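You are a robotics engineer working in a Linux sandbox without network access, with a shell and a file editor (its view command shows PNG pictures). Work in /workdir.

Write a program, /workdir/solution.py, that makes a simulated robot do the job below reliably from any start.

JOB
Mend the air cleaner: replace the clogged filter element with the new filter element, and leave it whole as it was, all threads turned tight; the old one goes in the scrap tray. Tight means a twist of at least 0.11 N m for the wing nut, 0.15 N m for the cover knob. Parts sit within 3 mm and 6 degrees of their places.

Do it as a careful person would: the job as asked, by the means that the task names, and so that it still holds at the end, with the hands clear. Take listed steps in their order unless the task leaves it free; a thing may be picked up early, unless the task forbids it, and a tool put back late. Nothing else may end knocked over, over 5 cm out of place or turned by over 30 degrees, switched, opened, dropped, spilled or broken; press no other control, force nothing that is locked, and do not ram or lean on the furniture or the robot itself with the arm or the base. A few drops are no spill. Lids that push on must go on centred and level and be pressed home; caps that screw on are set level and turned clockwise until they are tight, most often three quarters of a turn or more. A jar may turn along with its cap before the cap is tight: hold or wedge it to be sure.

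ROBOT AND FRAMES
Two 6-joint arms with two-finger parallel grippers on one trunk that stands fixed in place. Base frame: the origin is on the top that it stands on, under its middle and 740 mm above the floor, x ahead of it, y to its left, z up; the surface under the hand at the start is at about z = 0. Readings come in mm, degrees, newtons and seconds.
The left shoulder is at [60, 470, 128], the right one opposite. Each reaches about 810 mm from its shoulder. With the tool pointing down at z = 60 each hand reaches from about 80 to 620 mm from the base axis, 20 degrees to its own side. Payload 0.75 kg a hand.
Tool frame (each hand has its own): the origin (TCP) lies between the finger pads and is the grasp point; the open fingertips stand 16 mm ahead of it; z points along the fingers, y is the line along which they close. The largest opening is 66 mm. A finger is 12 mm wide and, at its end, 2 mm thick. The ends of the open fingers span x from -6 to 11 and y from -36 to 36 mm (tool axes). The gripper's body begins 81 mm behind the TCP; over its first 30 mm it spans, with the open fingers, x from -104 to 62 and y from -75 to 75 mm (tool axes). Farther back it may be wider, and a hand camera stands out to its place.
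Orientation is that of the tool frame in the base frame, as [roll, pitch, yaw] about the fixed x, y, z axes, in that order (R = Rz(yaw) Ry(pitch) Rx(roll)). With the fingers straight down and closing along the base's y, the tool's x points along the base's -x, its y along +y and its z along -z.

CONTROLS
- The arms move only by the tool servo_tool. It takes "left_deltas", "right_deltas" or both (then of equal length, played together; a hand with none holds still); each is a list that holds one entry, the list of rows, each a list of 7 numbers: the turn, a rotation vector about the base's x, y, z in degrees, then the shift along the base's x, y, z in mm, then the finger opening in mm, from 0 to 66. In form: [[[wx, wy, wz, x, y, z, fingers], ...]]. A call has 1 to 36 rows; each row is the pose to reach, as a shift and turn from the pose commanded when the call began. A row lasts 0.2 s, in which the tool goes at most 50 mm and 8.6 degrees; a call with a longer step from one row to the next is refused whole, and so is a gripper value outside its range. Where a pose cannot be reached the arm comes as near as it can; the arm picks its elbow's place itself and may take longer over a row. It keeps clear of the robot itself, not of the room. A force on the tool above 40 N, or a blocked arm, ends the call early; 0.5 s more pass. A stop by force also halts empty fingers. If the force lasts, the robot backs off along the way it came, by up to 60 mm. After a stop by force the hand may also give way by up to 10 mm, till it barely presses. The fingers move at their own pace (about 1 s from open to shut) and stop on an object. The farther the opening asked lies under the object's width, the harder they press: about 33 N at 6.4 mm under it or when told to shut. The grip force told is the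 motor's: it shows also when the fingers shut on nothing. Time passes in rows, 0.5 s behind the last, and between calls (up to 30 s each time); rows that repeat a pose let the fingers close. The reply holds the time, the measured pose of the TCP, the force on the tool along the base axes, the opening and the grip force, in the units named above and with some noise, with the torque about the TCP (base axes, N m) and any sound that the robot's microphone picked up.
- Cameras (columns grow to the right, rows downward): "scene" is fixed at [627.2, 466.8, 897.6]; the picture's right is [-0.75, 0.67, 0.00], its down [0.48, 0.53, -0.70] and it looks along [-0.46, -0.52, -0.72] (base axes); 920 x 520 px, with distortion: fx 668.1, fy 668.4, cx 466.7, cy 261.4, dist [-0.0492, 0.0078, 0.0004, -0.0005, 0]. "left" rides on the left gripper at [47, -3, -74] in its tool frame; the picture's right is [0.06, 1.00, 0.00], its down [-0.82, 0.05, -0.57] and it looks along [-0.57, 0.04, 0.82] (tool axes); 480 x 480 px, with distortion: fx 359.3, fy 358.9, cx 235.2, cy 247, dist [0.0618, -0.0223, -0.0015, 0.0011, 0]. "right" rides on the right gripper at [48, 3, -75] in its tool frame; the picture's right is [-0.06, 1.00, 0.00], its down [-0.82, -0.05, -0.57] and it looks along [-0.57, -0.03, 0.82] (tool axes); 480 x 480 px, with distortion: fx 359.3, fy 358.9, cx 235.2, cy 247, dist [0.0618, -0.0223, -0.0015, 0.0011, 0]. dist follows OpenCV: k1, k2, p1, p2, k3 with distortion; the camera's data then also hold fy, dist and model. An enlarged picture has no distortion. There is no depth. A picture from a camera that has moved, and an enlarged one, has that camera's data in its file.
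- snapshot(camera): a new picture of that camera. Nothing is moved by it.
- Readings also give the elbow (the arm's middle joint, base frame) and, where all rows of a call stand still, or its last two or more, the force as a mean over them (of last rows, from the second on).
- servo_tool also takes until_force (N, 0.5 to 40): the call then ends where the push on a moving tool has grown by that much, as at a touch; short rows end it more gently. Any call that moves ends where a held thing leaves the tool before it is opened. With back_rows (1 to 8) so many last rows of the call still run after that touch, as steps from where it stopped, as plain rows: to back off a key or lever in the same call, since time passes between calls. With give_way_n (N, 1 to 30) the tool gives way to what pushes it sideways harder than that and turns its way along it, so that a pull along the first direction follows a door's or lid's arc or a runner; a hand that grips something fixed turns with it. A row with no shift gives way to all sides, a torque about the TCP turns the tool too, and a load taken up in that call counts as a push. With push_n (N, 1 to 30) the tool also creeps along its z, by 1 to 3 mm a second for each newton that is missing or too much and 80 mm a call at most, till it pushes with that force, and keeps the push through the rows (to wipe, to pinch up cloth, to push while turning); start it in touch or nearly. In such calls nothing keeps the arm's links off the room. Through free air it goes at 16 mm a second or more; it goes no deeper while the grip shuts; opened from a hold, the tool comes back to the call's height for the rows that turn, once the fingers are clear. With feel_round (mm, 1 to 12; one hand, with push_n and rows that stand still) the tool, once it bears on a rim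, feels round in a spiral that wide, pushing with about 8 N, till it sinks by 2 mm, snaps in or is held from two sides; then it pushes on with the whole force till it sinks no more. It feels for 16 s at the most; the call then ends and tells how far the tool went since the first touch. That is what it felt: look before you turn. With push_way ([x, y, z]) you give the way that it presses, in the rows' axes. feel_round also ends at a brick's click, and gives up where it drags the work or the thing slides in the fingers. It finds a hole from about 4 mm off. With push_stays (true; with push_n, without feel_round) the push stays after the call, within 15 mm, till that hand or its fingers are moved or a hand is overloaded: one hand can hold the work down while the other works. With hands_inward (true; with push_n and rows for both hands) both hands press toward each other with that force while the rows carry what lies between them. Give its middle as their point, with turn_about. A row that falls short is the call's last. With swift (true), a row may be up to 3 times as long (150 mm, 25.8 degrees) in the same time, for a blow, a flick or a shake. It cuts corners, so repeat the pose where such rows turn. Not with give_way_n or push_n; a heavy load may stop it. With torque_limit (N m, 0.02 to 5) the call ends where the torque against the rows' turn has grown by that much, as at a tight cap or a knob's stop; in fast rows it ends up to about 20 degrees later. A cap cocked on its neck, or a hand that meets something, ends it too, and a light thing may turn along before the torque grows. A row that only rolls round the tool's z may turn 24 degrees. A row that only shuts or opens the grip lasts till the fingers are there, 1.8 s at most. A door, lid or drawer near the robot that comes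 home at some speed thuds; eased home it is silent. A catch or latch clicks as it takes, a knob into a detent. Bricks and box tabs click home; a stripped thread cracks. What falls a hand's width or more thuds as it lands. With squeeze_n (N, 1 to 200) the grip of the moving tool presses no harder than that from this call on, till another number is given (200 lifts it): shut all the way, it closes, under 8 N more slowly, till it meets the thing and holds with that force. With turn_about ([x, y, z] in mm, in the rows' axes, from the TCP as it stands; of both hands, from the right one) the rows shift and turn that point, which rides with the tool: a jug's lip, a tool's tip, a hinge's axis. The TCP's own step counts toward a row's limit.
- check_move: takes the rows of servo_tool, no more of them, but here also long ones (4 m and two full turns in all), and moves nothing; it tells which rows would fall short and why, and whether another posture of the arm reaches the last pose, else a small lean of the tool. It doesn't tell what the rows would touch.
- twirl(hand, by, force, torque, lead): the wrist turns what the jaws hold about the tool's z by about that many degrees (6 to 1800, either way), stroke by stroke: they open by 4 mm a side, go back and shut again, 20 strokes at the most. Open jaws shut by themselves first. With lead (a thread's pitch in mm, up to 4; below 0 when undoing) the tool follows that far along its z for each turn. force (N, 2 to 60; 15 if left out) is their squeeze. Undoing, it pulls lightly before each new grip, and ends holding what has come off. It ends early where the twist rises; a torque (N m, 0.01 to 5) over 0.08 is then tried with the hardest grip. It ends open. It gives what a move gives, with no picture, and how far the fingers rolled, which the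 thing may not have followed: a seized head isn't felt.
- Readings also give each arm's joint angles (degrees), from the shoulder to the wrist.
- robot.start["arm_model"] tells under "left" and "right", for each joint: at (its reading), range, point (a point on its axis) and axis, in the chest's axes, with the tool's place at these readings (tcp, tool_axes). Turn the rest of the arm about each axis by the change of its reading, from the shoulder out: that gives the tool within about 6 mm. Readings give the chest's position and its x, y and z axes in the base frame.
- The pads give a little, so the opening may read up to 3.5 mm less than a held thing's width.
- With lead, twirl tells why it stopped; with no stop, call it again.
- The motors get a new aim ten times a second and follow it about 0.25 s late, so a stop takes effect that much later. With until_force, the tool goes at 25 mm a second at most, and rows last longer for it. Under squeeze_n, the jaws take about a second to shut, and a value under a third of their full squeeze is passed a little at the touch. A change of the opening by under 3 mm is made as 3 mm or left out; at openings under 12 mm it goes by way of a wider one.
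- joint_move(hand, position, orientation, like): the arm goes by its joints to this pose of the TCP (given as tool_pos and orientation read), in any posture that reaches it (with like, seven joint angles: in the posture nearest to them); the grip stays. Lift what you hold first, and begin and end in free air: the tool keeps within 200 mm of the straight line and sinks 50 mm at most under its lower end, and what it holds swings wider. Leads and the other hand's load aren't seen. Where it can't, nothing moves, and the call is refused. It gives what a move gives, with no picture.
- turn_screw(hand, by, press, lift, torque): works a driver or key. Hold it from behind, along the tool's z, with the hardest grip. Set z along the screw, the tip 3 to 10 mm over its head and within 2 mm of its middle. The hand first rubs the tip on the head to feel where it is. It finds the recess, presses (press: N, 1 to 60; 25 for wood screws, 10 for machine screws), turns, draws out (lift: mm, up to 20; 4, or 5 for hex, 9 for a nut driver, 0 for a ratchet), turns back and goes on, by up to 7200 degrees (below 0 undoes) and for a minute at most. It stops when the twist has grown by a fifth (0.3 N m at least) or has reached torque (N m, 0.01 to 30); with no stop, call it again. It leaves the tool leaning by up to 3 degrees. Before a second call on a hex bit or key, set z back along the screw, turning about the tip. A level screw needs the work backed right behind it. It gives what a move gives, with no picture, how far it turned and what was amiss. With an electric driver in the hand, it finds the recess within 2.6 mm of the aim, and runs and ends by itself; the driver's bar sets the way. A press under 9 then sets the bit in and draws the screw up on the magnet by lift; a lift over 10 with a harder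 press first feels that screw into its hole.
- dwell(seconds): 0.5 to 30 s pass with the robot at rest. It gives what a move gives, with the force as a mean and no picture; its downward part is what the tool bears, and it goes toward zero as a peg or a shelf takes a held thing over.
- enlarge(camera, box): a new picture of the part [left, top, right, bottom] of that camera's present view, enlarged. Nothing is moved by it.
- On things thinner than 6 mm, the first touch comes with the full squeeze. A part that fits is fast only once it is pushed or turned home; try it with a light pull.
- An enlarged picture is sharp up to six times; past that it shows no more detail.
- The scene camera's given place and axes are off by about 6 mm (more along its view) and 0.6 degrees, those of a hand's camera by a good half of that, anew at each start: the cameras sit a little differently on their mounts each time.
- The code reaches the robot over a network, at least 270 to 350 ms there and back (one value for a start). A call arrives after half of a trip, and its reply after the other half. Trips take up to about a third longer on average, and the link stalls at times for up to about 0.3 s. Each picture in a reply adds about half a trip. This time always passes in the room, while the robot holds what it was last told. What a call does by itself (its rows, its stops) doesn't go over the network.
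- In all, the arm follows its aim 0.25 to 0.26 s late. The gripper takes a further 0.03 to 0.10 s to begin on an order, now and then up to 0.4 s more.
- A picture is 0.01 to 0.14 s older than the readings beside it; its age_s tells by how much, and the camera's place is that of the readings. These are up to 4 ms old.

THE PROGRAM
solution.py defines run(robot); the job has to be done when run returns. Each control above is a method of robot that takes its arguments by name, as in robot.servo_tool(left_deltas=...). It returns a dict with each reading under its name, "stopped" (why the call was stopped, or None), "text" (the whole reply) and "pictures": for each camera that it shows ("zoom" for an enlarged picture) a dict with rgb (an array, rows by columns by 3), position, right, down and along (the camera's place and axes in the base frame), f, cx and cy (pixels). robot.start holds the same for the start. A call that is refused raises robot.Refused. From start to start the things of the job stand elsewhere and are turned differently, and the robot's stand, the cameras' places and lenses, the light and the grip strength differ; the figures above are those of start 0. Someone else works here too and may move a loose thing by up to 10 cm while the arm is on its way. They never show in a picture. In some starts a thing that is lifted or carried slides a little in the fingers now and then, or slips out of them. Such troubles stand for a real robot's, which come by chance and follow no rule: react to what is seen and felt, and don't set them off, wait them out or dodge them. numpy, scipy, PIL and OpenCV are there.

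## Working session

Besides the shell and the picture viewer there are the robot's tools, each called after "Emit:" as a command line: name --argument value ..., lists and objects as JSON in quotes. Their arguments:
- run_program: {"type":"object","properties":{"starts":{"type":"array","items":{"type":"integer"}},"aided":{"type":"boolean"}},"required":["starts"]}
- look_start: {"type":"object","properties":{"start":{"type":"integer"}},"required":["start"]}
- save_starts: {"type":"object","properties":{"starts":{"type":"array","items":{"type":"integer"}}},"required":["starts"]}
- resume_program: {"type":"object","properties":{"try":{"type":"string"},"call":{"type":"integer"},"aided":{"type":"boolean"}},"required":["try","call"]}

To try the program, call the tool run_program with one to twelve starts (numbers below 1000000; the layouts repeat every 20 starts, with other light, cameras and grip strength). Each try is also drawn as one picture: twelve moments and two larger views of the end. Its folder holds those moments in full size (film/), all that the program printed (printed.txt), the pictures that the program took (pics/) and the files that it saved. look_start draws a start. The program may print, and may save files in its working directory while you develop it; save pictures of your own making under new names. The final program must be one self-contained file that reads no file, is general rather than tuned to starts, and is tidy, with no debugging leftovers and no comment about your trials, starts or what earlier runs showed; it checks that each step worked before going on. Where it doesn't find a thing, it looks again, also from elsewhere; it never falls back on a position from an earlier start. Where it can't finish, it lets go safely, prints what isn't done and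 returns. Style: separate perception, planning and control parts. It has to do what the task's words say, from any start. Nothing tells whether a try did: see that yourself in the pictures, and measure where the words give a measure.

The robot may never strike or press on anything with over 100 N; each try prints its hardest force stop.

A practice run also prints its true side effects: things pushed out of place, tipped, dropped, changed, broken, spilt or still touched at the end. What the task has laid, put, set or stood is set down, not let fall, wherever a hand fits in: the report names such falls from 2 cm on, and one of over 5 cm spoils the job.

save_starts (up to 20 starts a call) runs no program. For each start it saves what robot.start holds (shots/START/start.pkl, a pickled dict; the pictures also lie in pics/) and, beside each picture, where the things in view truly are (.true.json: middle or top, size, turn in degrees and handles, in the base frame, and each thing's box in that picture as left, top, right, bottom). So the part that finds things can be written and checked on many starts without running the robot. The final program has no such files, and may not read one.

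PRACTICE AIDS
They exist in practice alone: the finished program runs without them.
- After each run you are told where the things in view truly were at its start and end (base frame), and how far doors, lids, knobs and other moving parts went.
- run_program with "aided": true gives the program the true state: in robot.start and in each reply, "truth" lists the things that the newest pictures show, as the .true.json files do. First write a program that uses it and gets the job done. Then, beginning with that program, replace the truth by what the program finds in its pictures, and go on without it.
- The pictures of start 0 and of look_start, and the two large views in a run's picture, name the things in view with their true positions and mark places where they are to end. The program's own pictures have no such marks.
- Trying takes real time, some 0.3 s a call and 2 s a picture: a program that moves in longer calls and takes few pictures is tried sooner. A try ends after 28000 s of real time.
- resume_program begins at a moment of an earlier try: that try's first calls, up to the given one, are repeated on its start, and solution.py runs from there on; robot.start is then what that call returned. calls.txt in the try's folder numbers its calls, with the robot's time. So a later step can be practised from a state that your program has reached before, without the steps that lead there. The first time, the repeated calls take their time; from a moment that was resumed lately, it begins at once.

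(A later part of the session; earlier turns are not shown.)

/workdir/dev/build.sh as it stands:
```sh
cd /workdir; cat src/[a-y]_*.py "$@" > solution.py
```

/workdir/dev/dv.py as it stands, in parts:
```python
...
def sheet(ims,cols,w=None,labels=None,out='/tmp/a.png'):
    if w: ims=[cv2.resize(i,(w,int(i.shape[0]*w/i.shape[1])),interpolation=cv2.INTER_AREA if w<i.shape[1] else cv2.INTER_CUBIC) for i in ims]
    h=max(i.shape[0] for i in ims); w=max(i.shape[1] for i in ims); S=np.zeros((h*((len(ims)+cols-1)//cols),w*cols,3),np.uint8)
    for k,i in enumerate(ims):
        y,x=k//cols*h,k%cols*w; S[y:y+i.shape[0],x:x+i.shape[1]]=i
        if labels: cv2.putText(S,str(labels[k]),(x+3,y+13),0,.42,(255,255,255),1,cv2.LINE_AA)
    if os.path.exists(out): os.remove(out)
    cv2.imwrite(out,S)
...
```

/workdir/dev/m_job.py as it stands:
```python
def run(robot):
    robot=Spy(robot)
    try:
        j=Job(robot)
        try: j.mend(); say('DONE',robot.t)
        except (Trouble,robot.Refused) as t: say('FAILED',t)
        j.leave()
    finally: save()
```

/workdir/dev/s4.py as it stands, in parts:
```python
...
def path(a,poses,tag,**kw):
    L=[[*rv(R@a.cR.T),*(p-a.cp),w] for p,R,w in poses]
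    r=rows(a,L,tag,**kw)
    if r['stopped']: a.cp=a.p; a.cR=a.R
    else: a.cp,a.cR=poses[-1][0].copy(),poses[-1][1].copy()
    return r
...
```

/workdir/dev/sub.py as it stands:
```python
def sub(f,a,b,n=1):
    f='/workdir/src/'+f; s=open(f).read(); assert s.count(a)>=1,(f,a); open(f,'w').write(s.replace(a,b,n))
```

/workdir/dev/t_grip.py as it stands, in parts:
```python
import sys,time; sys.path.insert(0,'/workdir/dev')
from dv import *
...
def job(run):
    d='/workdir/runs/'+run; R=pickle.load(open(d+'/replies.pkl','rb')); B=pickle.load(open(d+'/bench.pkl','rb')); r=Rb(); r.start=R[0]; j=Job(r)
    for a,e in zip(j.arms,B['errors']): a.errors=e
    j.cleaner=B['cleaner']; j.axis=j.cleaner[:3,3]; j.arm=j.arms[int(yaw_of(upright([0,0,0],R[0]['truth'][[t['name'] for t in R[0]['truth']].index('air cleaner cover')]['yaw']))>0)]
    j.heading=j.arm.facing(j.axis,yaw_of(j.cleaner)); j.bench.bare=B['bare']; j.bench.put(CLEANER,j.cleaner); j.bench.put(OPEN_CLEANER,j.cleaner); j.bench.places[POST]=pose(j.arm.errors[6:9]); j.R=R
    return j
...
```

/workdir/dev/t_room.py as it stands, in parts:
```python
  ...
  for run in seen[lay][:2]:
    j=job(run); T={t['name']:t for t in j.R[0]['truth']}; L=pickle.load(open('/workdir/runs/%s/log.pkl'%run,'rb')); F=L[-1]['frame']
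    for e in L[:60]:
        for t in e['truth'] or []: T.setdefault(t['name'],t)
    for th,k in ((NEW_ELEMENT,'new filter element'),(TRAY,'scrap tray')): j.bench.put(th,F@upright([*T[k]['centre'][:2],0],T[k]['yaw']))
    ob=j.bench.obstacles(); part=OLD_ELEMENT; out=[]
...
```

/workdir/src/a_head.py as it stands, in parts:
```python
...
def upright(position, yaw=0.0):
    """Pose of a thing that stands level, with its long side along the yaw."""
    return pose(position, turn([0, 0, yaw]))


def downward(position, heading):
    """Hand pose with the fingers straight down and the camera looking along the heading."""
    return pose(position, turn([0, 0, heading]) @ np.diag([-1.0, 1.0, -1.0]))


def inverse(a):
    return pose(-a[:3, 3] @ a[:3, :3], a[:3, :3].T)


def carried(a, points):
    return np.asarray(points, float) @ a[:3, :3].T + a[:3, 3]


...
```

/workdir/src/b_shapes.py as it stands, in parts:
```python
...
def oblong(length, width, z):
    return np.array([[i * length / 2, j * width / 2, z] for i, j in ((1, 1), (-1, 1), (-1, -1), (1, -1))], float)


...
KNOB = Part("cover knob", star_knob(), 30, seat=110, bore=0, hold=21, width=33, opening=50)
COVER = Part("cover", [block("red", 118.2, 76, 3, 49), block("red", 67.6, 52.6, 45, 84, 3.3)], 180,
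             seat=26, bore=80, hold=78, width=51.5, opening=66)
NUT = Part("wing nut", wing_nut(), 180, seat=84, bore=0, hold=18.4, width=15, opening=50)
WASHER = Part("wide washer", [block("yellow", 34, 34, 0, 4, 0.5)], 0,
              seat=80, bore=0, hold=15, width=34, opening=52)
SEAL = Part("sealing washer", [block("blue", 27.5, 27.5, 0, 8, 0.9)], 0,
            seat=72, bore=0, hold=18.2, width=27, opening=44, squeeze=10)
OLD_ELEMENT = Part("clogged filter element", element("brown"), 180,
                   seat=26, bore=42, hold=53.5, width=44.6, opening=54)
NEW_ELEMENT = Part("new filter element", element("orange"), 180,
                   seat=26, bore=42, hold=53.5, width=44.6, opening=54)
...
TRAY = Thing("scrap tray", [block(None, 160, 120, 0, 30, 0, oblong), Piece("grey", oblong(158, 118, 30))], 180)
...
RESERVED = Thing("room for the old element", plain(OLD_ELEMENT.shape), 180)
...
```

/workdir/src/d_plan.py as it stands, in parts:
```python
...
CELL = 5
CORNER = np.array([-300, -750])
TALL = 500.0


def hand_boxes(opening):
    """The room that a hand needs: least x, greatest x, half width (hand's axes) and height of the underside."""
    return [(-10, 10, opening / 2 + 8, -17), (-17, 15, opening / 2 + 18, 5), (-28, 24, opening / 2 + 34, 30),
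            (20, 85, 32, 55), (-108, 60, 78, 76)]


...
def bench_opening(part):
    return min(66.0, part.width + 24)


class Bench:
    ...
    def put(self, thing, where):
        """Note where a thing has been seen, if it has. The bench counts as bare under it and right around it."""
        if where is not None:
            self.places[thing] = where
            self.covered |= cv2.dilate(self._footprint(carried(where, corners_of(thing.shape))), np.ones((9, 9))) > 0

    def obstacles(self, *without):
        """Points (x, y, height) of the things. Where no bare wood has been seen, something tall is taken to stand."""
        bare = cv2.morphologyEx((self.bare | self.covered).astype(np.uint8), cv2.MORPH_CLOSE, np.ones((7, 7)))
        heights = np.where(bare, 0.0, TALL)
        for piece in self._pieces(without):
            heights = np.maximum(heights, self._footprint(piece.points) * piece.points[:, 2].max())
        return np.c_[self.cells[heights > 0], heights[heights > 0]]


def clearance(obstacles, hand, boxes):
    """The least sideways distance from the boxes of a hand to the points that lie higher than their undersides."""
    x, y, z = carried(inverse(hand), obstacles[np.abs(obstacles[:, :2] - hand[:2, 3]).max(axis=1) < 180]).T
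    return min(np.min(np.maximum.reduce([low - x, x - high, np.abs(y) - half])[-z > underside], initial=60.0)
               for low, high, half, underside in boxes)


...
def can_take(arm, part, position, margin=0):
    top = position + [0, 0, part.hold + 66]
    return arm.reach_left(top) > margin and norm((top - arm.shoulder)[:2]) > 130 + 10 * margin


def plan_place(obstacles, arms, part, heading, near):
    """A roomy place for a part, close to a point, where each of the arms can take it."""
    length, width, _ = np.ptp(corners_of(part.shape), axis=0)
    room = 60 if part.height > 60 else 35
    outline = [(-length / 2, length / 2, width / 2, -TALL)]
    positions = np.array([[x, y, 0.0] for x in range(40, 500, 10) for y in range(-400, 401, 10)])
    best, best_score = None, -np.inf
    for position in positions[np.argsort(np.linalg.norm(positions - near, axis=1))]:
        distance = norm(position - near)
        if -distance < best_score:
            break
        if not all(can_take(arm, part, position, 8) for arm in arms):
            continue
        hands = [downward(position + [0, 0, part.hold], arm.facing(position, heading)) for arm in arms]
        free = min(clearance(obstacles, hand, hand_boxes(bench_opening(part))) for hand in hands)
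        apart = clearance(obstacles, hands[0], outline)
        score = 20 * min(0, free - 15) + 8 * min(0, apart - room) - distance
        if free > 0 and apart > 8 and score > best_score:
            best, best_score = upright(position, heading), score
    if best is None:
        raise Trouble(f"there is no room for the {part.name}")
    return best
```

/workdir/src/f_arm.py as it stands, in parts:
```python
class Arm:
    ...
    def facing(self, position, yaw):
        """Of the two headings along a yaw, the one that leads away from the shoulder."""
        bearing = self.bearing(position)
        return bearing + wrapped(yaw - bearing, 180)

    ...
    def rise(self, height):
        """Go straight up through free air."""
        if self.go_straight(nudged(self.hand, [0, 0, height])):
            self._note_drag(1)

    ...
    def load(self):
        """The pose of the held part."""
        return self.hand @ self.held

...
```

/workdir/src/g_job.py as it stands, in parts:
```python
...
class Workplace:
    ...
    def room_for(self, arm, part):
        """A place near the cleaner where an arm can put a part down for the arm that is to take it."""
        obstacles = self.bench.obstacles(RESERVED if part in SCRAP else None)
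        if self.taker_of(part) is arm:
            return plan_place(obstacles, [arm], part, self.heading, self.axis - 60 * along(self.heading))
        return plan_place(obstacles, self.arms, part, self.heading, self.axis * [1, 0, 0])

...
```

```bash
cd /workdir && cat src/c_vision.py
```

```text
# ======================================================================
# Perception: pictures, colours and outline fits
# ======================================================================

WOOD = np.array([200.0, 170.0, 122.0])


def ramp(value, zero, one):
    return np.clip((value - zero) / (one - zero), 0, 1)


def likeness(rgb, colour):
    """How much white-balanced pixels look like one of the named colours, from 0 to 1."""
    if colour.startswith("not "):
        return 1 - likeness(rgb, colour[4:])
    red, green, blue = np.moveaxis(np.maximum(rgb, 0) + 4.0, -1, 0)
    warm, cool = np.log(red / green), np.log(blue / green)
    if colour == "wood":
        return ramp(warm, 0.0, 0.06) * ramp(warm, 0.45, 0.35) * ramp(cool, -0.14, -0.22) * ramp(green, 40, 60)
    if colour == "pale":
        return ramp(blue, 60, 130) * ramp(cool, -0.24, -0.12)
    if colour == "green":
        return ramp(warm, 0.0, -0.14) * ramp(cool, 0.15, 0.0)
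    if colour == "red":
        return ramp(warm, 0.42, 0.62) * ramp(cool + 0.1 * warm, -0.34, -0.2)
    if colour == "orange":
        return ramp(warm, 0.38, 0.55) * ramp(cool, -0.12, -0.26) * ramp(red, 70, 110)
    if colour == "brown":
        return ramp(np.abs(warm - 0.31), 0.25, 0.19) * ramp(cool + 0.3 * warm, -0.21, -0.14) * ramp(red, 210, 180)
    if colour == "yellow":
        return ramp(cool + 1.3 * np.maximum(warm, 0), -0.22, -0.32) * ramp(np.abs(warm - 0.2), 0.32, 0.25)
    if colour == "blue":
        return ramp(cool, 0.2, 0.4)
    if colour == "grey":
        return ramp(cool, -0.24, -0.12) * ramp(cool, 0.35, 0.25) * ramp(np.abs(warm), 0.2, 0.1)
    if colour == "dark grey":
        dark = np.maximum(ramp(red, 90, 70), ramp(red, 160, 120) * ramp(cool, -0.26, -0.14))
        return dark * ramp(warm, 0.55, 0.35) * ramp(warm, -0.25, -0.12)
    if colour == "sooty":
        return np.maximum(likeness(rgb, "brown"), ramp(red, 90, 60))
    if colour == "black":
        return ramp(red, 125, 85) * ramp(warm, 0.6, 0.4) * ramp(warm, -0.25, -0.12)
    raise ValueError(colour)


class View:
    """A picture without lens distortion, balanced on the colour of the bench.

    camera is the pose that it was taken from and hidden marks the pixels that show nothing of use.
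    """

    def __init__(self, picture, gains=None):
        self.focal = np.array([picture["f"], picture.get("fy", picture["f"])], float)
        self.centre = np.array([picture["cx"], picture["cy"]], float)
        self.camera = pose(picture["position"], axes_of([picture["right"], picture["down"], picture["along"]]))
        rgb = np.asarray(picture["rgb"], np.float32)
        self.size = np.array(rgb.shape[1::-1])
        self.hidden = np.zeros(rgb.shape[:2], bool)
        if np.any(picture.get("dist", 0)):
            lens = np.array([[self.focal[0], 0, self.centre[0]], [0, self.focal[1], self.centre[1]], [0, 0, 1]])
            x, y = cv2.initUndistortRectifyMap(lens, np.array(picture["dist"], float), None, lens,
                                               tuple(self.size), cv2.CV_32FC1)
            rgb = cv2.remap(rgb, x, y, cv2.INTER_CUBIC, borderMode=cv2.BORDER_REPLICATE)
            self.hidden = (x < 0) | (y < 0) | (x > self.size[0] - 1) | (y > self.size[1] - 1)
        self.gains = self._balance(rgb, gains)
        self.rgb = rgb * self.gains.astype(np.float32)
        self._likeness = {}

    @staticmethod
    def _balance(rgb, earlier):
        pixels = np.maximum(rgb[::3, ::3].reshape(-1, 3), 1)
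        warm, cool = np.log(pixels[:, 0] / pixels[:, 1]), np.log(pixels[:, 2] / pixels[:, 1])
        wood = (warm > 0.03) & (warm < 0.32) & (cool < -0.17) & (cool > -0.55) & (pixels[:, 1] > 80)
        if wood.mean() < 0.08:
            return np.ones(3) if earlier is None else earlier
        return WOOD / np.median(pixels[wood], axis=0)

    def likeness(self, colour):
        if colour not in self._likeness:
            self._likeness[colour] = likeness(self.rgb, colour).astype(np.float32) * ~self.hidden
        return self._likeness[colour]

    def pixels(self, points):
        """Where points show."""
        points = (np.atleast_2d(points) - self.camera[:3, 3]) @ self.camera[:3, :3]
        return np.clip(points[:, :2] / np.maximum(points[:, 2:], 1.0) * self.focal + self.centre, -2000, 2000)

    def on_plane(self, pixel, point, normal=(0, 0, 1)):
        """What a pixel shows of the plane through a point."""
        ray = self.camera[:3, :3] @ np.r_[(pixel - self.centre) / self.focal, 1]
        return self.camera[:3, 3] + ray * ((point - self.camera[:3, 3]) @ normal) / min(ray @ normal, -1e-3)

    def scale(self, point):
        """Pixels for one mm at a point."""
        return self.focal[0] / max(1.0, (point - self.camera[:3, 3]) @ self.camera[:3, 2])

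    def paint(self, pieces, margin=0, box=None):
        """Picture of the number of the piece that each pixel shows, with -1 for none."""
        low, high = (np.zeros(2, int), self.size) if box is None else box
        canvas = np.full((high - low)[::-1], -1, np.int16)
        for number, piece in enumerate(pieces):
            hull = cv2.convexHull(np.round((self.pixels(piece.points) - low) * 8).astype(np.int32))
            cv2.fillConvexPoly(canvas, hull, number, shift=3)
            if margin:
                cv2.polylines(canvas, [hull], True, number, 2 * margin, shift=3)
        return canvas

    def share(self, pieces):
        """How much of the outline around the coloured pieces is in view."""
        hull = cv2.convexHull(self.pixels(corners_of([p for p in pieces if p.colour])).astype(np.float32))[:, 0]
        hull = np.vstack([hull, hull[:1]])
        marks = np.r_[0, np.cumsum(np.linalg.norm(np.diff(hull, axis=0), axis=1))]
        outline = np.array([np.interp(np.linspace(0, marks[-1], 100), marks, column) for column in hull.T]).T
        x, y = np.clip(np.round(outline).astype(int) + 1, 0, self.size + 1).T
        return float(np.mean(~np.pad(self.hidden, 1, constant_values=True)[y, x]))

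    def hide(self, pieces, margin=3):
        self.hidden = self.hidden | (self.paint(pieces, margin) >= 0)
        self._likeness = {}


Edges = namedtuple("Edges", "piece start end share normal pixel")


def visible_edges(view, pieces):
    """Points along the outlines of the coloured pieces where two colours should meet."""
    canvas = view.paint(pieces)
    canvas[view.hidden] = len(pieces)
    canvas = np.pad(canvas, 1, constant_values=len(pieces))
    colours = np.array([piece.colour or "" for piece in pieces] + ["hidden", "bench"])
    found = []
    for number in np.flatnonzero(colours[:-2] != ""):
        corners = view.pixels(pieces[number].points)
        start = cv2.convexHull(corners.astype(np.float32), returnPoints=False)[:, 0]
        end = np.roll(start, -1)
        sides = corners[end] - corners[start]
        lengths = np.maximum(np.linalg.norm(sides, axis=1), 1e-6)
        marks = np.r_[0, np.cumsum(lengths)]
        spots = np.arange(0, marks[-1] - 0.01, np.clip(marks[-1] / 120, 2, 6))
        side = np.searchsorted(marks, spots, side="right") - 1
        share = (spots - marks[side]) / lengths[side]
        normal = sides[side][:, ::-1] * [1, -1] / lengths[side][:, None]
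        pixel = corners[start[side]] + sides[side] * share[:, None]
        keep = np.ones(len(spots), bool)
        for offset in (-3, -1.5, 1.5, 3.5):
            x, y = np.clip(np.round(pixel + normal * offset).astype(int) + 1, 0, view.size + 1).T
            shown = canvas[y, x]
            same = colours[shown] == pieces[number].colour
            keep &= same if offset < 0 else ~same & (shown < number)
        found.append([column[keep] for column in
                      (np.full(len(spots), number), start[side], end[side], share, normal, pixel)])
    return Edges(*(np.concatenate(column) for column in zip(*found)))


def edge_offsets(view, pieces, edges, reach):
    """How far along its normal each edge point truly lies; NaN where no such edge shows."""
    steps = np.arange(-reach - 4, reach + 4.01, 0.5)
    lines = edges.pixel[:, None] + edges.normal[:, None] * steps[:, None]
    sideways = (edges.normal[:, ::-1] * [1, -1])[:, None]
    profile = np.mean([cv2.remap(view.rgb, (lines + k * sideways).astype(np.float32), None, cv2.INTER_LINEAR,
                                 borderMode=cv2.BORDER_REPLICATE) for k in (-1, 0, 1)], axis=0)
    inside = np.zeros(profile.shape[:2])
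    for number in np.unique(edges.piece):
        rows = edges.piece == number
        inside[rows] = likeness(profile[rows], pieces[number].colour)
    total = np.cumsum(inside, axis=1)
    middle = np.arange(8, len(steps) - 8)
    contrast = (total[:, middle - 1] - total[:, middle - 7] - total[:, middle + 6] + total[:, middle]) / 6
    best = np.argmax(contrast - 0.25 * (steps[middle] / reach) ** 2, axis=1)
    rows = np.arange(len(best))
    window = profile[rows[:, None], middle[best][:, None] + np.arange(-5, 6)]
    change = window[:, 0] - window[:, -1]
    share = np.einsum("nkc,nc->nk", window - window[:, -1:], change) / (np.sum(change ** 2, axis=1)[:, None] + 1)
    offset = steps[middle[best]] + (np.clip(share, 0, 1).sum(axis=1) - 5.5) / 2
    return np.where(contrast[rows, best] > 0.4, offset, np.nan)


def outline_offsets(view, scene, values, reach):
    """How far off the outline of scene(values) is at points along it, and how each value moves it there."""
    pieces = scene(values)
    edges = visible_edges(view, pieces)
    if len(edges.piece) < 12:
        return np.zeros(0), np.zeros((0, len(values)))
    first = np.cumsum([0] + [len(piece.points) for piece in pieces])[edges.piece]

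    def outward(trial):
        corners = view.pixels(corners_of(scene(trial)))
        share = edges.share[:, None]
        pixel = corners[first + edges.start] * (1 - share) + corners[first + edges.end] * share
        return np.sum((pixel - edges.pixel) * edges.normal, axis=1)

    slopes = np.array([outward(values + 0.05 * step) / 0.05 for step in np.eye(len(values))]).T
    return edge_offsets(view, pieces, edges, reach), slopes


def fit_outlines(views, scene, spread, reaches):
    """The values for which the pieces scene(values) match the pictures, and the share of the outline that agrees.

    spread is the expected size of each value and reaches are the search widths of the rounds in pixels.
    """
    spread, values, support = np.asarray(spread, float), np.zeros(len(spread)), 0.0
    for reach in reaches:
        offsets, slopes = map(np.concatenate, zip(*(outline_offsets(view, scene, values, reach) for view in views)))
        seen = np.isfinite(offsets)
        if seen.sum() < 10:
            return values, 0.0
        offsets, slopes = offsets[seen], slopes[seen]
        step, misses = np.zeros(len(values)), offsets
        for scale in np.geomspace(reach, 0.25 + reach / 8, 6):
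            weights = 1 / (1 + (misses / scale) ** 2) ** 2
            normal = slopes.T * weights @ slopes + np.diag(spread ** -2)
            step = np.linalg.solve(normal, slopes.T * weights @ offsets - values / spread ** 2)
            misses = offsets - slopes @ step
        values, support = values + step, float(np.sum(np.abs(misses) < 1.5) / len(seen))
    return values, support


def fit_pose(views, shape, guess, spread, widest):
    """The pose near a guess at which a shape's outline fits the views, and the share of it that agrees.

    spread is the doubt in the guess, along and about its own axes.
    """
    middle = pose(middle_of(shape))

    def moved(step):
        return guess @ middle @ pose(step[:3], turn(step[3:])) @ inverse(middle)

    step, support = fit_outlines(views, lambda step: placed(shape, moved(step)), spread, np.geomspace(widest, 2, 5))
    return moved(step), support


def window(image, low, high):
    """A part of an image, black beyond its borders."""
    shift = np.array([[1.0, 0, -low[0]], [0, 1, -low[1]]])
    return cv2.warpAffine(image, shift, tuple(int(size) for size in high - low), flags=cv2.INTER_NEAREST)


Match = namedtuple("Match", "merit contrast shift")


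def best_match(view, pieces, reach):
    """The pixel shift at which the pieces' colours stand out best from their surroundings.

    The contrast is 1 at best. For the merit, what is hidden counts neither for nor against.
    """
    corners = view.pixels(corners_of(pieces))
    band = int(np.clip(np.ptp(corners, axis=0).min() / 12, 3, 14))
    low = np.maximum(corners.min(axis=0).astype(int) - band - 1, -reach - band)
    high = np.minimum(corners.max(axis=0).astype(int) + band + 2, view.size + reach + band)
    if np.any(high - low < 3):
        return Match(0.0, 0.0, np.zeros(2))
    colours = np.array([piece.colour or "" for piece in pieces] + ["bench"])
    canvas = view.paint(pieces, box=(low, high))
    seen = window((~view.hidden).astype(np.float32), low - reach, high + reach)

    def total(image, mask):
        return cv2.matchTemplate(image, mask.astype(np.float32), cv2.TM_CCORR)

    gain, shown, area = np.zeros((2 * reach + 1,) * 2), np.zeros((2 * reach + 1,) * 2), 1
    for colour in sorted({name for name in colours[:-1] if name and not name.startswith("not ")}):
        inside = (colours == colour)[canvas]
        around = (cv2.dilate(inside.astype(np.uint8), np.ones((2 * band + 1,) * 2)) > 0) & ~inside
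        around &= (colours != "")[canvas]
        like = window(view.likeness(colour), low - reach, high + reach)
        visible = total(seen, inside)
        gain += total(like, inside) - visible * total(like, around) / (total(seen, around) + 5)
        shown += visible
        area += inside.sum()
    merit = (gain - 0.4 * shown) / area
    best = np.unravel_index(np.argmax(merit), merit.shape)
    return Match(merit[best], float(gain[best] / max(shown[best], 0.3 * area)), np.array(best[::-1], float) - reach)


Sighting = namedtuple("Sighting", "pose contrast support share")
RESTING = (5, 5, 1, 0.3, 0.3, 6)
LOOSELY = (10, 10, 10, 3, 3, 6)


def locate(view, shape, guess, radius, period=0, spread=RESTING):
    """Sighting of a shape within radius of the guess, and at any turn within the period.

    It is first shifted on its level till the colours agree. Then its outline is fitted.
    """
    step = min(period / 6, 4 if shape is NUT.shape else 12)  # the nut's wings are thin
    where, middle = guess, middle_of(shape)
    coarse = np.arange(-period / 2, period / 2, step) if period else [0]
    for yaws, within in ((coarse, radius), (step * np.array([-0.6, -0.3, 0, 0.3, 0.6]) if period else [0], radius / 4)):
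        centre = carried(where, middle)
        reach = int(min(within * view.scale(centre), 150)) + 2
        trials = [where @ upright([0, 0, 0], yaw) for yaw in yaws]
        match, where = max(((best_match(view, placed(shape, trial), reach), trial) for trial in trials),
                           key=lambda pair: pair[0].merit)
        if match.contrast < 0.3:
            return Sighting(guess, match.contrast, 0.0, 0.0)
        where = nudged(where, view.on_plane(view.pixels(centre)[0] + match.shift, centre, where[:3, 2]) - centre)
    widest = np.clip(np.ptp(view.pixels(corners_of(placed(shape, where))), axis=0).max() / 16, 3, 20)
    where, support = fit_pose([view], shape, where, spread, widest)
    pieces = placed(shape, where)
    return Sighting(where, best_match(view, pieces, 1).contrast, support, view.share(pieces))


def patches(view, thing, level):
    """Places on a level where a patch of a thing's colour and of about its size shows."""
    coloured = [piece for piece in thing.shape if piece.colour == thing.colour]
    middle = middle_of(coloured)
    mask = cv2.morphologyEx((view.likeness(thing.colour) > 0.5).astype(np.uint8), cv2.MORPH_CLOSE, np.ones((3, 3)))
    _, _, boxes, centres = cv2.connectedComponentsWithStats(mask)
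    found = []
    for area, centre in zip(boxes[1:, cv2.CC_STAT_AREA], centres[1:]):
        place = view.on_plane(centre, middle + [0, 0, level]) - middle
        if area >= 20 and norm(place) < 650:
            if 0.25 < area / max(1, np.sum(view.paint(placed(coloured, pose(place))) >= 0)) < 2.5:
                found.append(place)
    return found


def sightings(view, thing, near, spread, level=0):
    """Sightings of whatever might be a thing on a level, anywhere in the view; the nearest first."""
    places = patches(view, thing, level)
    if near is not None:
        places.sort(key=lambda place: norm(place - near[:3, 3]))
    radius = np.ptp(corners_of(thing.shape)[:, 1]) / 2
    for place in places[:8]:
        yield locate(view, thing.shape, upright(place, 0 if near is None else yaw_of(near)), radius, thing.period, spread)


def find(view, thing, near=None, spread=RESTING):
    """The pose of a thing that stands on the bench anywhere in the view, or None."""
    for sighting in sightings(view, thing, near, spread):
        if sighting.contrast > 0.65 and sighting.support > 0.7 and sighting.share > (0.6 if thing is TRAY else 0.75):
            return sighting.pose
    return None


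def find_fallen(views, part, near):
    """The pose of a part that may lean, lie on top of something or hang on the stud, if two or more views agree on it."""
    guesses = [sighting.pose for view, level in product(views, range(0, 120, 18))
               for sighting in sightings(view, part, near, LOOSELY, level) if sighting.contrast > 0.55]
    guesses += [locate(view, part.shape, nudged(near, [0, 0, 10]), 110, part.period, LOOSELY).pose for view in views]
    guesses += [near @ pose([0, 0, 85], turn(45 * along(way))) @ pose([0, 0, -part.height / 2]) for way in range(0, 360, 45)]
    rocking = 10 if part.bulky else 0.3  # the lean of a small part shows too poorly
    best, most = None, 0.5
    for guess in guesses:
        where = guess if part.bulky else upright(guess[:3, 3], yaw_of(guess))
        for widest in (20, 20, 8):
            where, support = fit_pose(views, part.shape, where, (10, 10, 10, rocking, rocking, 10), widest)
        if support > most and where[2, 2] > 0.5 and sum(view.share(placed(part.shape, where)) > 0.5 for view in views) > 1:
            best, most = where, support
    return best


def lies_flat(where):
    return where[2, 3] < 8 and tilt_of(where) < 4


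def convincing(sighting):
    return sighting.support > (0.55 if sighting.contrast > 0.5 else 0.75)


def fit_mount(view, told, opening):
    """The camera's true pose on the hand, from where the fingers show."""
    step, _ = fit_outlines([view], lambda step: placed(fingers(opening), view.camera @ inverse(nudged(told, step))),
                           [3, 3, 3, 0.3, 0.3, 0.3], (25, 25, 12, 6, 3, 2))
    return nudged(told, step)
```

```bash
cd /workdir && cat > dev/t_map.py <<'E'
import sys; sys.path.insert(0,'/workdir/dev')
from t_grip import *
ims=[]
for run in sys.argv[1:]:
    j=job(run); T={t['name']:t for t in j.R[0]['truth']}; L=pickle.load(open('/workdir/runs/%s/log.pkl'%run,'rb')); F=L[-1]['frame']
    for e in L[:60]:
        for t in e['truth'] or []: T.setdefault(t['name'],t)
    for th,k in ((NEW_ELEMENT,'new filter element'),(TRAY,'scrap tray')): j.bench.put(th,F@upright([*T[k]['centre'][:2],0],T[k]['yaw']))
    ob=j.bench.obstacles(); im=np.full((200,300,3),200,np.uint8)
    ij=((ob[:,:2]-CORNER)/CELL).astype(int); im[ij[:,0],ij[:,1]]=np.where(ob[:,2:]>400,(60,60,60),(0,0,200))
    for x in range(40,500,5):
        for y in range(-400,401,5):
            p=np.array([x,y,0.])
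            if all(can_take(a,OLD_ELEMENT,p,8) for a in j.arms): i,k=((p[:2]-CORNER)/CELL).astype(int); im[i,k,1]=255
    im=cv2.resize(im,None,fx=4,fy=4,interpolation=cv2.INTER_NEAREST)
    if 'leaflet' in T:
        t=T['leaflet']; c=carried(F@upright([*t['centre'][:2],0],t['yaw']),oblong(*t['size'][:2],0)); cv2.polylines(im,[(((c[:,:2]-CORNER)/CELL+.5)*4)[:,::-1].astype(np.int32)],True,(255,0,0),1)
    ims.append(np.ascontiguousarray(im[200:780,200:1000][::-1,::-1]))
sheet(ims,2,labels=sys.argv[1:])
E
python dev/t_map.py 053_start503 048_start403
```

```text
(no output)
```

View /tmp/a.png

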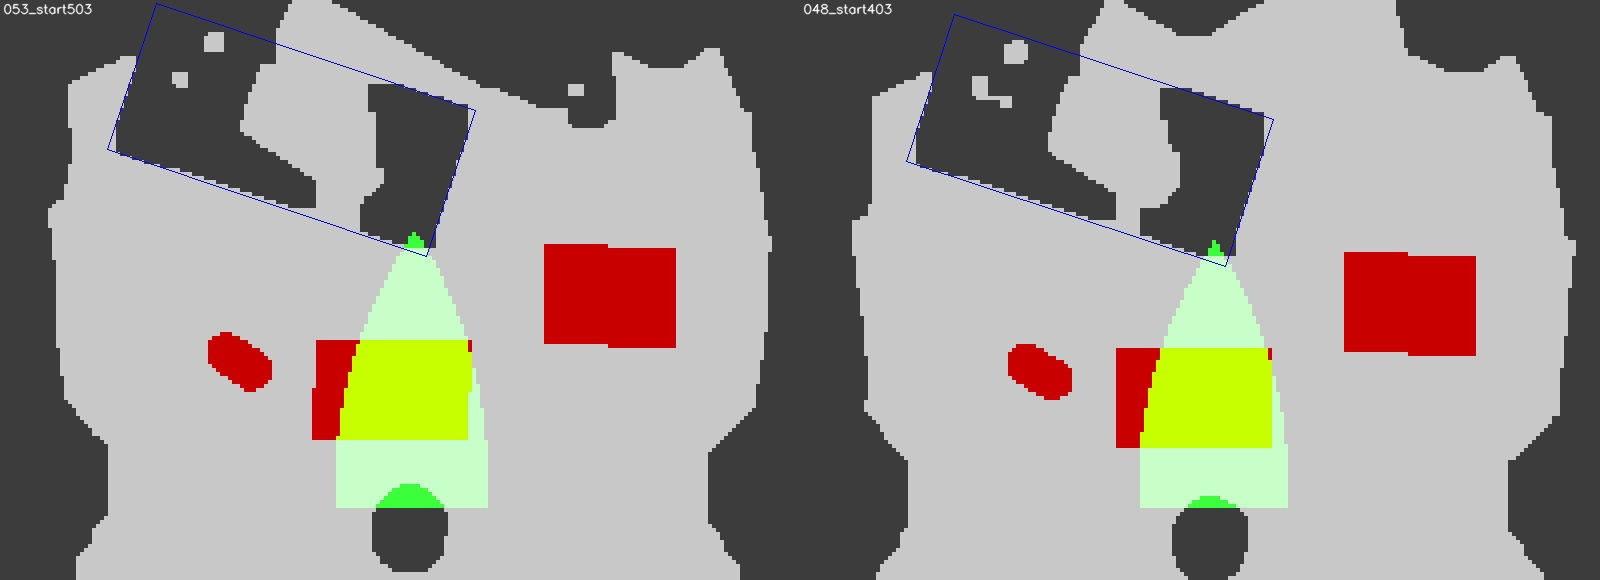

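View /workdir/runs/053_start503/pics/000_scene.png

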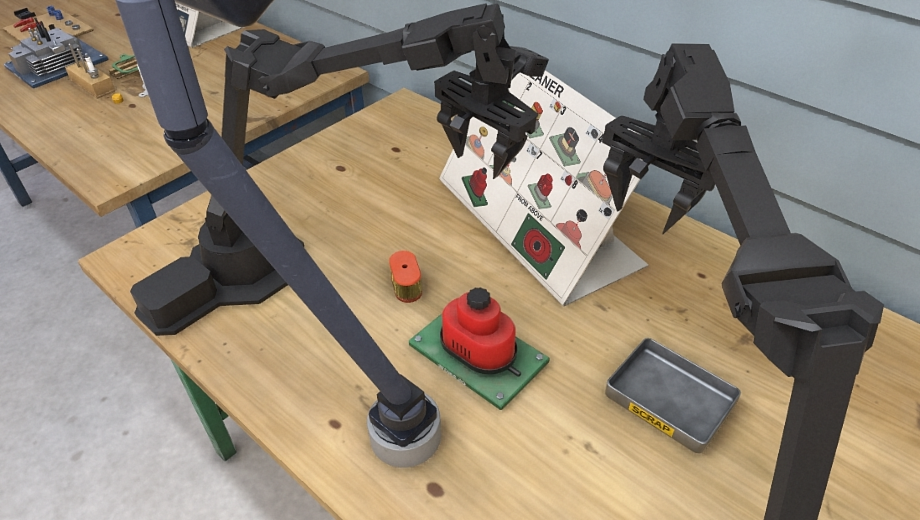

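```bash
cd /workdir && cp -r src old/src_053 && python - <<'E'
import sys; sys.path.insert(0,'/workdir/dev')
from sub import sub
sub('d_plan.py','''        """Points (x, y, height) of the things. Where no bare wood has been seen, something tall is taken to stand."""
        bare = cv2.morphologyEx((self.bare | self.covered).astype(np.uint8), cv2.MORPH_CLOSE, np.ones((7, 7)))
        heights = np.where(bare, 0.0, TALL)
''','''        """Points (x, y, height) of the things. Where no bare wood has been seen, a steep bank is taken to rise."""
        bare = cv2.morphologyEx((self.bare | self.covered).astype(np.uint8), cv2.MORPH_CLOSE, np.ones((7, 7)))
        heights = np.where(bare, 0.0, 90 + 2 * CELL * cv2.distanceTransform(1 - bare, cv2.DIST_L2, 3))
''')
sub('d_plan.py','''CORNER = np.array([-300, -750])
TALL = 500.0
''','''CORNER = np.array([-300, -750])
''')
sub('d_plan.py','width / 2, -TALL)]','width / 2, -np.inf)]')
E
grep -n TALL src/*.py dev/*.py | cut -c1-120
cat > dev/t_room3.py <<'E'
import sys; sys.path.insert(0,'/workdir/dev')
from t_grip import *
for run in sys.argv[1:]:
    j=job(run); T={t['name']:t for t in j.R[0]['truth']}; L=pickle.load(open('/workdir/runs/%s/log.pkl'%run,'rb')); F=L[-1]['frame']
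    for e in L[:60]:
        for t in e['truth'] or []: T.setdefault(t['name'],t)
    for th,k in ((NEW_ELEMENT,'new filter element'),(TRAY,'scrap tray')): j.bench.put(th,F@upright([*T[k]['centre'][:2],0],T[k]['yaw']))
    out=[]; lf=T.get('leaflet'); LF=F@upright([*lf['centre'][:2],0],lf['yaw']) if lf else None
    for part in (OLD_ELEMENT,KNOB,COVER,NUT,WASHER,SEAL):
        w=j.room_for(j.arm,part); ob=j.bench.obstacles(); h=downward(w[:3,3]+[0,0,part.hold],j.arm.facing(w[:3,3],j.heading))
        d=''
        if lf: q=np.abs(carried(inverse(LF),w[:3,3])[:2])-np.array(lf['size'][:2])/2; d=' L%.0f'%q.max()
        out.append('%s %s f%.0f%s'%(part.name[:7],np.round(w[:2,3]).astype(int),clearance(ob,h,hand_boxes(bench_opening(part))),d))
        j.bench.put(RESERVED if part is OLD_ELEMENT else part,w)
    print(run,' | '.join(out),flush=True)
E
python dev/t_room3.py 053_start503 048_start403 047_start303 039_start203 052_start413 052_start407 052_start412 052_start415 052_start417 052_start418 052_start419 052_start424 052_start426 053_start509 052_start414 052_start416
```

```text
dev/t_room.py:21:                if clearance(ob,hands[0],[(-41.5,41.5,22.5,-TALL)])>8: best=max(best,min(clearance(ob,h
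053_start503 clogged [290 -20] f7 L63 | cover k [120 170] f18 L285 | cover [330 150] f23 L79 | wing nu [ 60 160] f17 L339 | wide wa [110 240] f17 L317 | sealing [ 40 230] f21 L380
048_start403 clogged [280  10] f8 L71 | cover k [110 170] f18 L282 | cover [320 180] f22 L86 | wing nu [ 50 160] f17 L336 | wide wa [100 240] f17 L313 | sealing [200 290] f22 L234
047_start303 clogged [270  30] f7 L75 | cover k [100 180] f18 L282 | cover [330 360] f45 L116 | wing nu [ 40 170] f17 L336 | wide wa [ 90 250] f17 L312 | sealing [190 300] f21 L232
039_start203 clogged [280   0] f8 L70 | cover k [110 160] f18 L281 | cover [320 150] f18 L77 | wing nu [ 50 150] f17 L335 | wide wa [100 230] f17 L311 | sealing [200 280] f21 L231
052_start413 clogged [250   0] f22 L91 | cover k [160 130] f23 L159 | cover [ 40 190] f38 L268 | wing nu [220 130] f17 L100 | wide wa [160 200] f17 L148 | sealing [160 270] f16 L204
052_start407 clogged [340 -10] f22 L187 | cover k [220 210] f17 L299 | cover [ 60 150] f22 L461 | wing nu [280 210] f17 L240 | wide wa [150 260] f18 L368 | sealing [350  80] f22 L174
052_start412 clogged [350   0] f33 L107 | cover k [350 130] f21 L102 | cover [ 60 180] f22 L389 | wing nu [320 230] f18 L127 | wide wa [230 340] f23 L213 | sealing [320 300] f16 L124
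052_start415 clogged [360   0] f27 L107 | cover k [220 230] f17 L239 | cover [ 70 170] f17 L391 | wing nu [360 120] f17 L103 | wide wa [290 280] f18 L167 | sealing [220 300] f21 L236
052_start417 clogged [240   0] f25 L159 | cover k [120 240] f17 L289 | cover [250 130] f39 L155 | wing nu [ 60 240] f17 L349 | wide wa [200 250] f17 L210 | sealing [180 320] f17 L233
052_start418 clogged [180 -60] f57 L273 | cover k [180 280] f17 L273 | cover [290 330] f60 L163 | wing nu [ 50 180] f22 L403 | wide wa [ 60 260] f17 L393 | sealing [300  70] f17 L153
052_start419 clogged [370   0] f27 L166 | cover k [250 220] f17 L268 | cover [ 80 160] f17 L442 | wing nu [190 220] f16 L327 | wide wa [330 240] f18 L186 | sealing [250 290] f32 L262
052_start424 clogged [300   0] f32 L169 | cover k [210 170] f17 L278 | cover [340 160] f60 L148 | wing nu [210 240] f17 L287 | wide wa [280 280] f27 L222 | sealing [210 310] f22 L295
052_start426 clogged [380  30] f13 L74 | cover k [250 260] f16 L195 | cover [ 90 210] f23 L356 | wing nu [190 300] f18 L253 | wide wa [260 330] f24 L182 | sealing [330 340] f21 L111
053_start509 clogged [280   0] f27 L126 | cover k [160 180] f22 L215 | cover [ 40 230] f60 L325 | wing nu [220 180] f17 L155 | wide wa [280 100] f17 L109 | sealing [280 170] f16 L98
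052_start414 clogged [180  50] f52 L292 | cover k [ 180 -290] f22 L262 | cover [ 340 -180] f60 L431 | wing nu [ 240 -290] f17 L322 | wide wa [ 310 -300] f23 L390 | sealing [300 -40] f17 L404
052_start416 clogged [370   0] f27 L408 | cover k [ 230 -180] f17 L274 | cover [  90 -170] f17 L134 | wing nu [ 400 -100] f25 L441 | wide wa [ 220 -250] f17 L266 | sealing [ 410 -170] f16 L454
```

```bash
cd /workdir && sh dev/build.sh dev/hook.py dev/m_job.py && python -c "import solution"
```

```text
(no output)
```

Emit:
run_program --starts '[503,523,543,533,526,529,532,535,537,538,520,521]' --aided true

```text
start 503: the program ran to its end; ended at 1755 s after 1200 calls; force stops 0; side effects: none; picture: runs/054_start503/film.png
truly, at the start (base frame, mm): new filter element middle [213.0, 212.0, 23.0], turned -123.0 degrees; air cleaner cover middle [180.0, 20.0, 68.0], turned -90.0 degrees; cover knob middle [180.0, 20.0, 121.0], turned -90.0 degrees; scrap top [300.0, -250.0, 4.0], turned -90.0 degrees; scrap tray middle [300.0, -250.0, 15.0], turned -90.0 degrees; leaflet middle [503.0, 149.0, 133.0], turned -108.0 degrees
truly, at the end (base frame, mm): air cleaner cover middle [180.0, 19.0, 68.0], turned -89.0 degrees; cover knob middle [180.0, 20.0, 121.0], turned -89.0 degrees; clogged filter element middle [298.0, -253.0, 27.0], turned -90.0 degrees; scrap top [300.0, -250.0, 4.0], turned -90.0 degrees; scrap tray middle [300.0, -250.0, 15.0], turned -90.0 degrees; leaflet middle [503.0, 149.0, 133.0], turned -108.0 degrees

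start 523: the program ran to its end; ended at 2008 s after 1377 calls; force stops 0; side effects: none; picture: runs/054_start523/film.png
truly, at the start (base frame, mm): new filter element middle [213.0, 212.0, 23.0], turned -123.0 degrees; air cleaner cover middle [180.0, 20.0, 68.0], turned -90.0 degrees; cover knob middle [180.0, 20.0, 121.0], turned -90.0 degrees; scrap top [300.0, -250.0, 4.0], turned -90.0 degrees; leaflet middle [503.0, 149.0, 133.0], turned -108.0 degrees; scrap tray middle [300.0, -250.0, 15.0], turned -90.0 degrees
truly, at the end (base frame, mm): air cleaner cover middle [180.0, 20.0, 68.0], turned -90.0 degrees; cover knob middle [180.0, 20.0, 121.0], turned -103.0 degrees; clogged filter element middle [298.0, -252.0, 27.0], turned -90.0 degrees; scrap top [300.0, -250.0, 4.0], turned -90.0 degrees; scrap tray middle [300.0, -250.0, 15.0], turned -90.0 degrees; leaflet middle [503.0, 149.0, 133.0], turned -108.0 degrees

start 543: the program ran to its end; ended at 1924 s after 1294 calls; force stops 0; side effects: none; picture: runs/054_start543/film.png
truly, at the start (base frame, mm): new filter element middle [213.0, 212.0, 23.0], turned -123.0 degrees; air cleaner cover middle [180.0, 20.0, 68.0], turned -90.0 degrees; cover knob middle [180.0, 20.0, 121.0], turned -90.0 degrees; scrap top [300.0, -250.0, 4.0], turned -90.0 degrees; scrap tray middle [300.0, -250.0, 15.0], turned -90.0 degrees; leaflet middle [503.0, 149.0, 133.0], turned -108.0 degrees
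truly, at the end (base frame, mm): air cleaner cover middle [180.0, 19.0, 68.0], turned -89.0 degrees; cover knob middle [180.0, 20.0, 121.0], turned -139.0 degrees; clogged filter element middle [300.0, -249.0, 27.0], turned -90.0 degrees; scrap top [300.0, -250.0, 4.0], turned -90.0 degrees; scrap tray middle [300.0, -250.0, 15.0], turned -90.0 degrees; leaflet middle [504.0, 149.0, 133.0], turned -108.0 degrees

start 533: the program ran to its end; ended at 1766 s after 1209 calls; force stops 0; side effects: none; picture: runs/054_start533/film.png
truly, at the start (base frame, mm): new filter element middle [251.0, 271.0, 23.0], turned -35.0 degrees; air cleaner cover middle [130.0, -30.0, 68.0], turned -90.0 degrees; cover knob middle [130.0, -30.0, 121.0], turned -90.0 degrees; scrap top [250.0, -300.0, 4.0], turned -90.0 degrees; leaflet middle [461.0, -89.0, 133.0], turned -79.0 degrees; scrap tray middle [250.0, -300.0, 15.0], turned -90.0 degrees
truly, at the end (base frame, mm): air cleaner cover middle [130.0, -31.0, 68.0], turned -90.0 degrees; cover knob middle [130.0, -30.0, 121.0], turned -92.0 degrees; clogged filter element middle [249.0, -298.0, 27.0], turned -90.0 degrees; scrap top [250.0, -300.0, 4.0], turned -90.0 degrees; scrap tray middle [250.0, -300.0, 15.0], turned -90.0 degrees; leaflet middle [461.0, -89.0, 133.0], turned -79.0 degrees

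start 526: the program ran to its end; ended at 1821 s after 1262 calls; force stops 0; side effects: none; picture: runs/054_start526/film.png
truly, at the start (base frame, mm): new filter element middle [338.0, 220.0, 23.0], turned 36.0 degrees; air cleaner cover middle [230.0, 70.0, 68.0], turned -90.0 degrees; cover knob middle [230.0, 70.0, 121.0], turned -90.0 degrees; scrap top [350.0, -200.0, 4.0], turned -90.0 degrees; leaflet middle [522.0, 189.0, 133.0], turned -90.0 degrees; scrap tray middle [350.0, -200.0, 15.0], turned -90.0 degrees
truly, at the end (base frame, mm): air cleaner cover middle [230.0, 71.0, 68.0], turned -91.0 degrees; cover knob middle [230.0, 70.0, 121.0], turned -98.0 degrees; clogged filter element middle [351.0, -199.0, 27.0], turned -90.0 degrees; scrap top [350.0, -200.0, 4.0], turned -90.0 degrees; scrap tray middle [350.0, -200.0, 15.0], turned -90.0 degrees; leaflet middle [522.0, 189.0, 133.0], turned -90.0 degrees

start 529: the program ran to its end; ended at 1744 s after 1203 calls; force stops 0; side effects: none; picture: runs/054_start529/film.png
truly, at the start (base frame, mm): new filter element middle [299.0, 342.0, 23.0], turned -97.0 degrees; air cleaner cover middle [180.0, 20.0, 68.0], turned -90.0 degrees; cover knob middle [180.0, 20.0, 121.0], turned -90.0 degrees; scrap top [300.0, -250.0, 4.0], turned -90.0 degrees; scrap tray middle [300.0, -250.0, 15.0], turned -90.0 degrees; leaflet middle [544.0, -98.0, 133.0], turned -81.0 degrees
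truly, at the end (base frame, mm): air cleaner cover middle [180.0, 20.0, 68.0], turned -90.0 degrees; cover knob middle [180.0, 20.0, 121.0], turned -92.0 degrees; clogged filter element middle [300.0, -249.0, 27.0], turned -90.0 degrees; scrap top [300.0, -250.0, 4.0], turned -90.0 degrees; scrap tray middle [300.0, -250.0, 15.0], turned -90.0 degrees

start 532: the program ran to its end; ended at 1691 s after 1195 calls; force stops 0; side effects: none; picture: runs/054_start532/film.png
truly, at the start (base frame, mm): new filter element middle [229.0, 246.0, 23.0], turned 56.0 degrees; air cleaner cover middle [230.0, 70.0, 68.0], turned -90.0 degrees; cover knob middle [230.0, 70.0, 121.0], turned -90.0 degrees; scrap top [350.0, -200.0, 4.0], turned -90.0 degrees; scrap tray middle [350.0, -200.0, 15.0], turned -90.0 degrees; leaflet middle [561.0, -10.0, 133.0], turned -87.0 degrees
truly, at the end (base frame, mm): air cleaner cover middle [230.0, 69.0, 68.0], turned -90.0 degrees; cover knob middle [230.0, 70.0, 121.0], turned -94.0 degrees; clogged filter element middle [349.0, -199.0, 27.0], turned -90.0 degrees; scrap top [350.0, -200.0, 4.0], turned -90.0 degrees; scrap tray middle [350.0, -200.0, 15.0], turned -90.0 degrees

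start 535: the program ran to its end; ended at 1846 s after 1279 calls; force stops 0; side effects: none; picture: runs/054_start535/film.png
truly, at the start (base frame, mm): new filter element middle [326.0, 200.0, 23.0], turned 11.0 degrees; air cleaner cover middle [230.0, 70.0, 68.0], turned -90.0 degrees; cover knob middle [230.0, 70.0, 121.0], turned -90.0 degrees; scrap top [350.0, -200.0, 4.0], turned -90.0 degrees; leaflet middle [552.0, 152.0, 133.0], turned -88.0 degrees; scrap tray middle [350.0, -200.0, 15.0], turned -90.0 degrees
truly, at the end (base frame, mm): air cleaner cover middle [230.0, 70.0, 68.0], turned -89.0 degrees; cover knob middle [230.0, 70.0, 121.0], turned -85.0 degrees; clogged filter element middle [347.0, -200.0, 27.0], turned -90.0 degrees; scrap top [350.0, -200.0, 4.0], turned -90.0 degrees; scrap tray middle [350.0, -200.0, 15.0], turned -90.0 degrees

start 537: the program ran to its end; ended at 1795 s after 1200 calls; force stops 0; side effects: none; picture: runs/054_start537/film.png
truly, at the start (base frame, mm): new filter element middle [321.0, 250.0, 23.0], turned -83.0 degrees; air cleaner cover middle [130.0, 70.0, 68.0], turned -90.0 degrees; cover knob middle [130.0, 70.0, 121.0], turned -90.0 degrees; scrap top [250.0, -200.0, 4.0], turned -90.0 degrees; leaflet middle [509.0, 27.0, 133.0], turned -94.0 degrees; scrap tray middle [250.0, -200.0, 15.0], turned -90.0 degrees
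truly, at the end (base frame, mm): air cleaner cover middle [130.0, 69.0, 68.0], turned -90.0 degrees; cover knob middle [130.0, 70.0, 121.0], turned -91.0 degrees; clogged filter element middle [251.0, -199.0, 27.0], turned -90.0 degrees; scrap top [250.0, -200.0, 4.0], turned -90.0 degrees; scrap tray middle [250.0, -200.0, 15.0], turned -90.0 degrees

start 538: the program ran to its end; ended at 1996 s after 1360 calls; force stops 0; side effects: none; picture: runs/054_start538/film.png
truly, at the start (base frame, mm): new filter element middle [328.0, 159.0, 23.0], turned 93.0 degrees; air cleaner cover middle [180.0, 120.0, 68.0], turned -90.0 degrees; cover knob middle [180.0, 120.0, 121.0], turned -90.0 degrees; leaflet middle [551.0, 183.0, 133.0], turned -90.0 degrees
truly, at the end (base frame, mm): air cleaner cover middle [180.0, 120.0, 68.0], turned -91.0 degrees; cover knob middle [180.0, 120.0, 121.0], turned -94.0 degrees; clogged filter element middle [299.0, -153.0, 27.0], turned -90.0 degrees; scrap top [300.0, -150.0, 4.0], turned -90.0 degrees; scrap tray middle [300.0, -150.0, 15.0], turned -90.0 degrees; leaflet middle [551.0, 183.0, 133.0], turned -90.0 degrees

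start 520: the program ran to its end; ended at 1681 s after 1207 calls; force stops 0; side effects: none; picture: runs/054_start520/film.png
truly, at the start (base frame, mm): new filter element middle [122.0, -273.0, 23.0], turned 36.0 degrees; air cleaner cover middle [170.0, -70.0, 68.0], turned 90.0 degrees; cover knob middle [170.0, -70.0, 121.0], turned 90.0 degrees; scrap top [50.0, 200.0, 4.0], turned 90.0 degrees
truly, at the end (base frame, mm): air cleaner cover middle [170.0, -70.0, 68.0], turned 90.0 degrees; cover knob middle [170.0, -70.0, 121.0], turned -112.0 degrees; clogged filter element middle [47.0, 203.0, 27.0], turned 90.0 degrees; scrap top [50.0, 200.0, 4.0], turned 90.0 degrees; scrap tray middle [50.0, 200.0, 15.0], turned 90.0 degrees

start 521: the program ran to its end; ended at 1781 s after 1257 calls; force stops 0; side effects: none; picture: runs/054_start521/film.png
truly, at the start (base frame, mm): new filter element middle [119.0, -273.0, 23.0], turned 6.0 degrees; air cleaner cover middle [220.0, -120.0, 68.0], turned 90.0 degrees; cover knob middle [220.0, -120.0, 121.0], turned 90.0 degrees; scrap top [100.0, 150.0, 4.0], turned 90.0 degrees
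truly, at the end (base frame, mm): air cleaner cover middle [220.0, -119.0, 68.0], turned 90.0 degrees; cover knob middle [220.0, -120.0, 121.0], turned -117.0 degrees; clogged filter element middle [100.0, 148.0, 27.0], turned 90.0 degrees; scrap top [100.0, 150.0, 4.0], turned 90.0 degrees; scrap tray middle [100.0, 150.0, 15.0], turned 90.0 degrees
```

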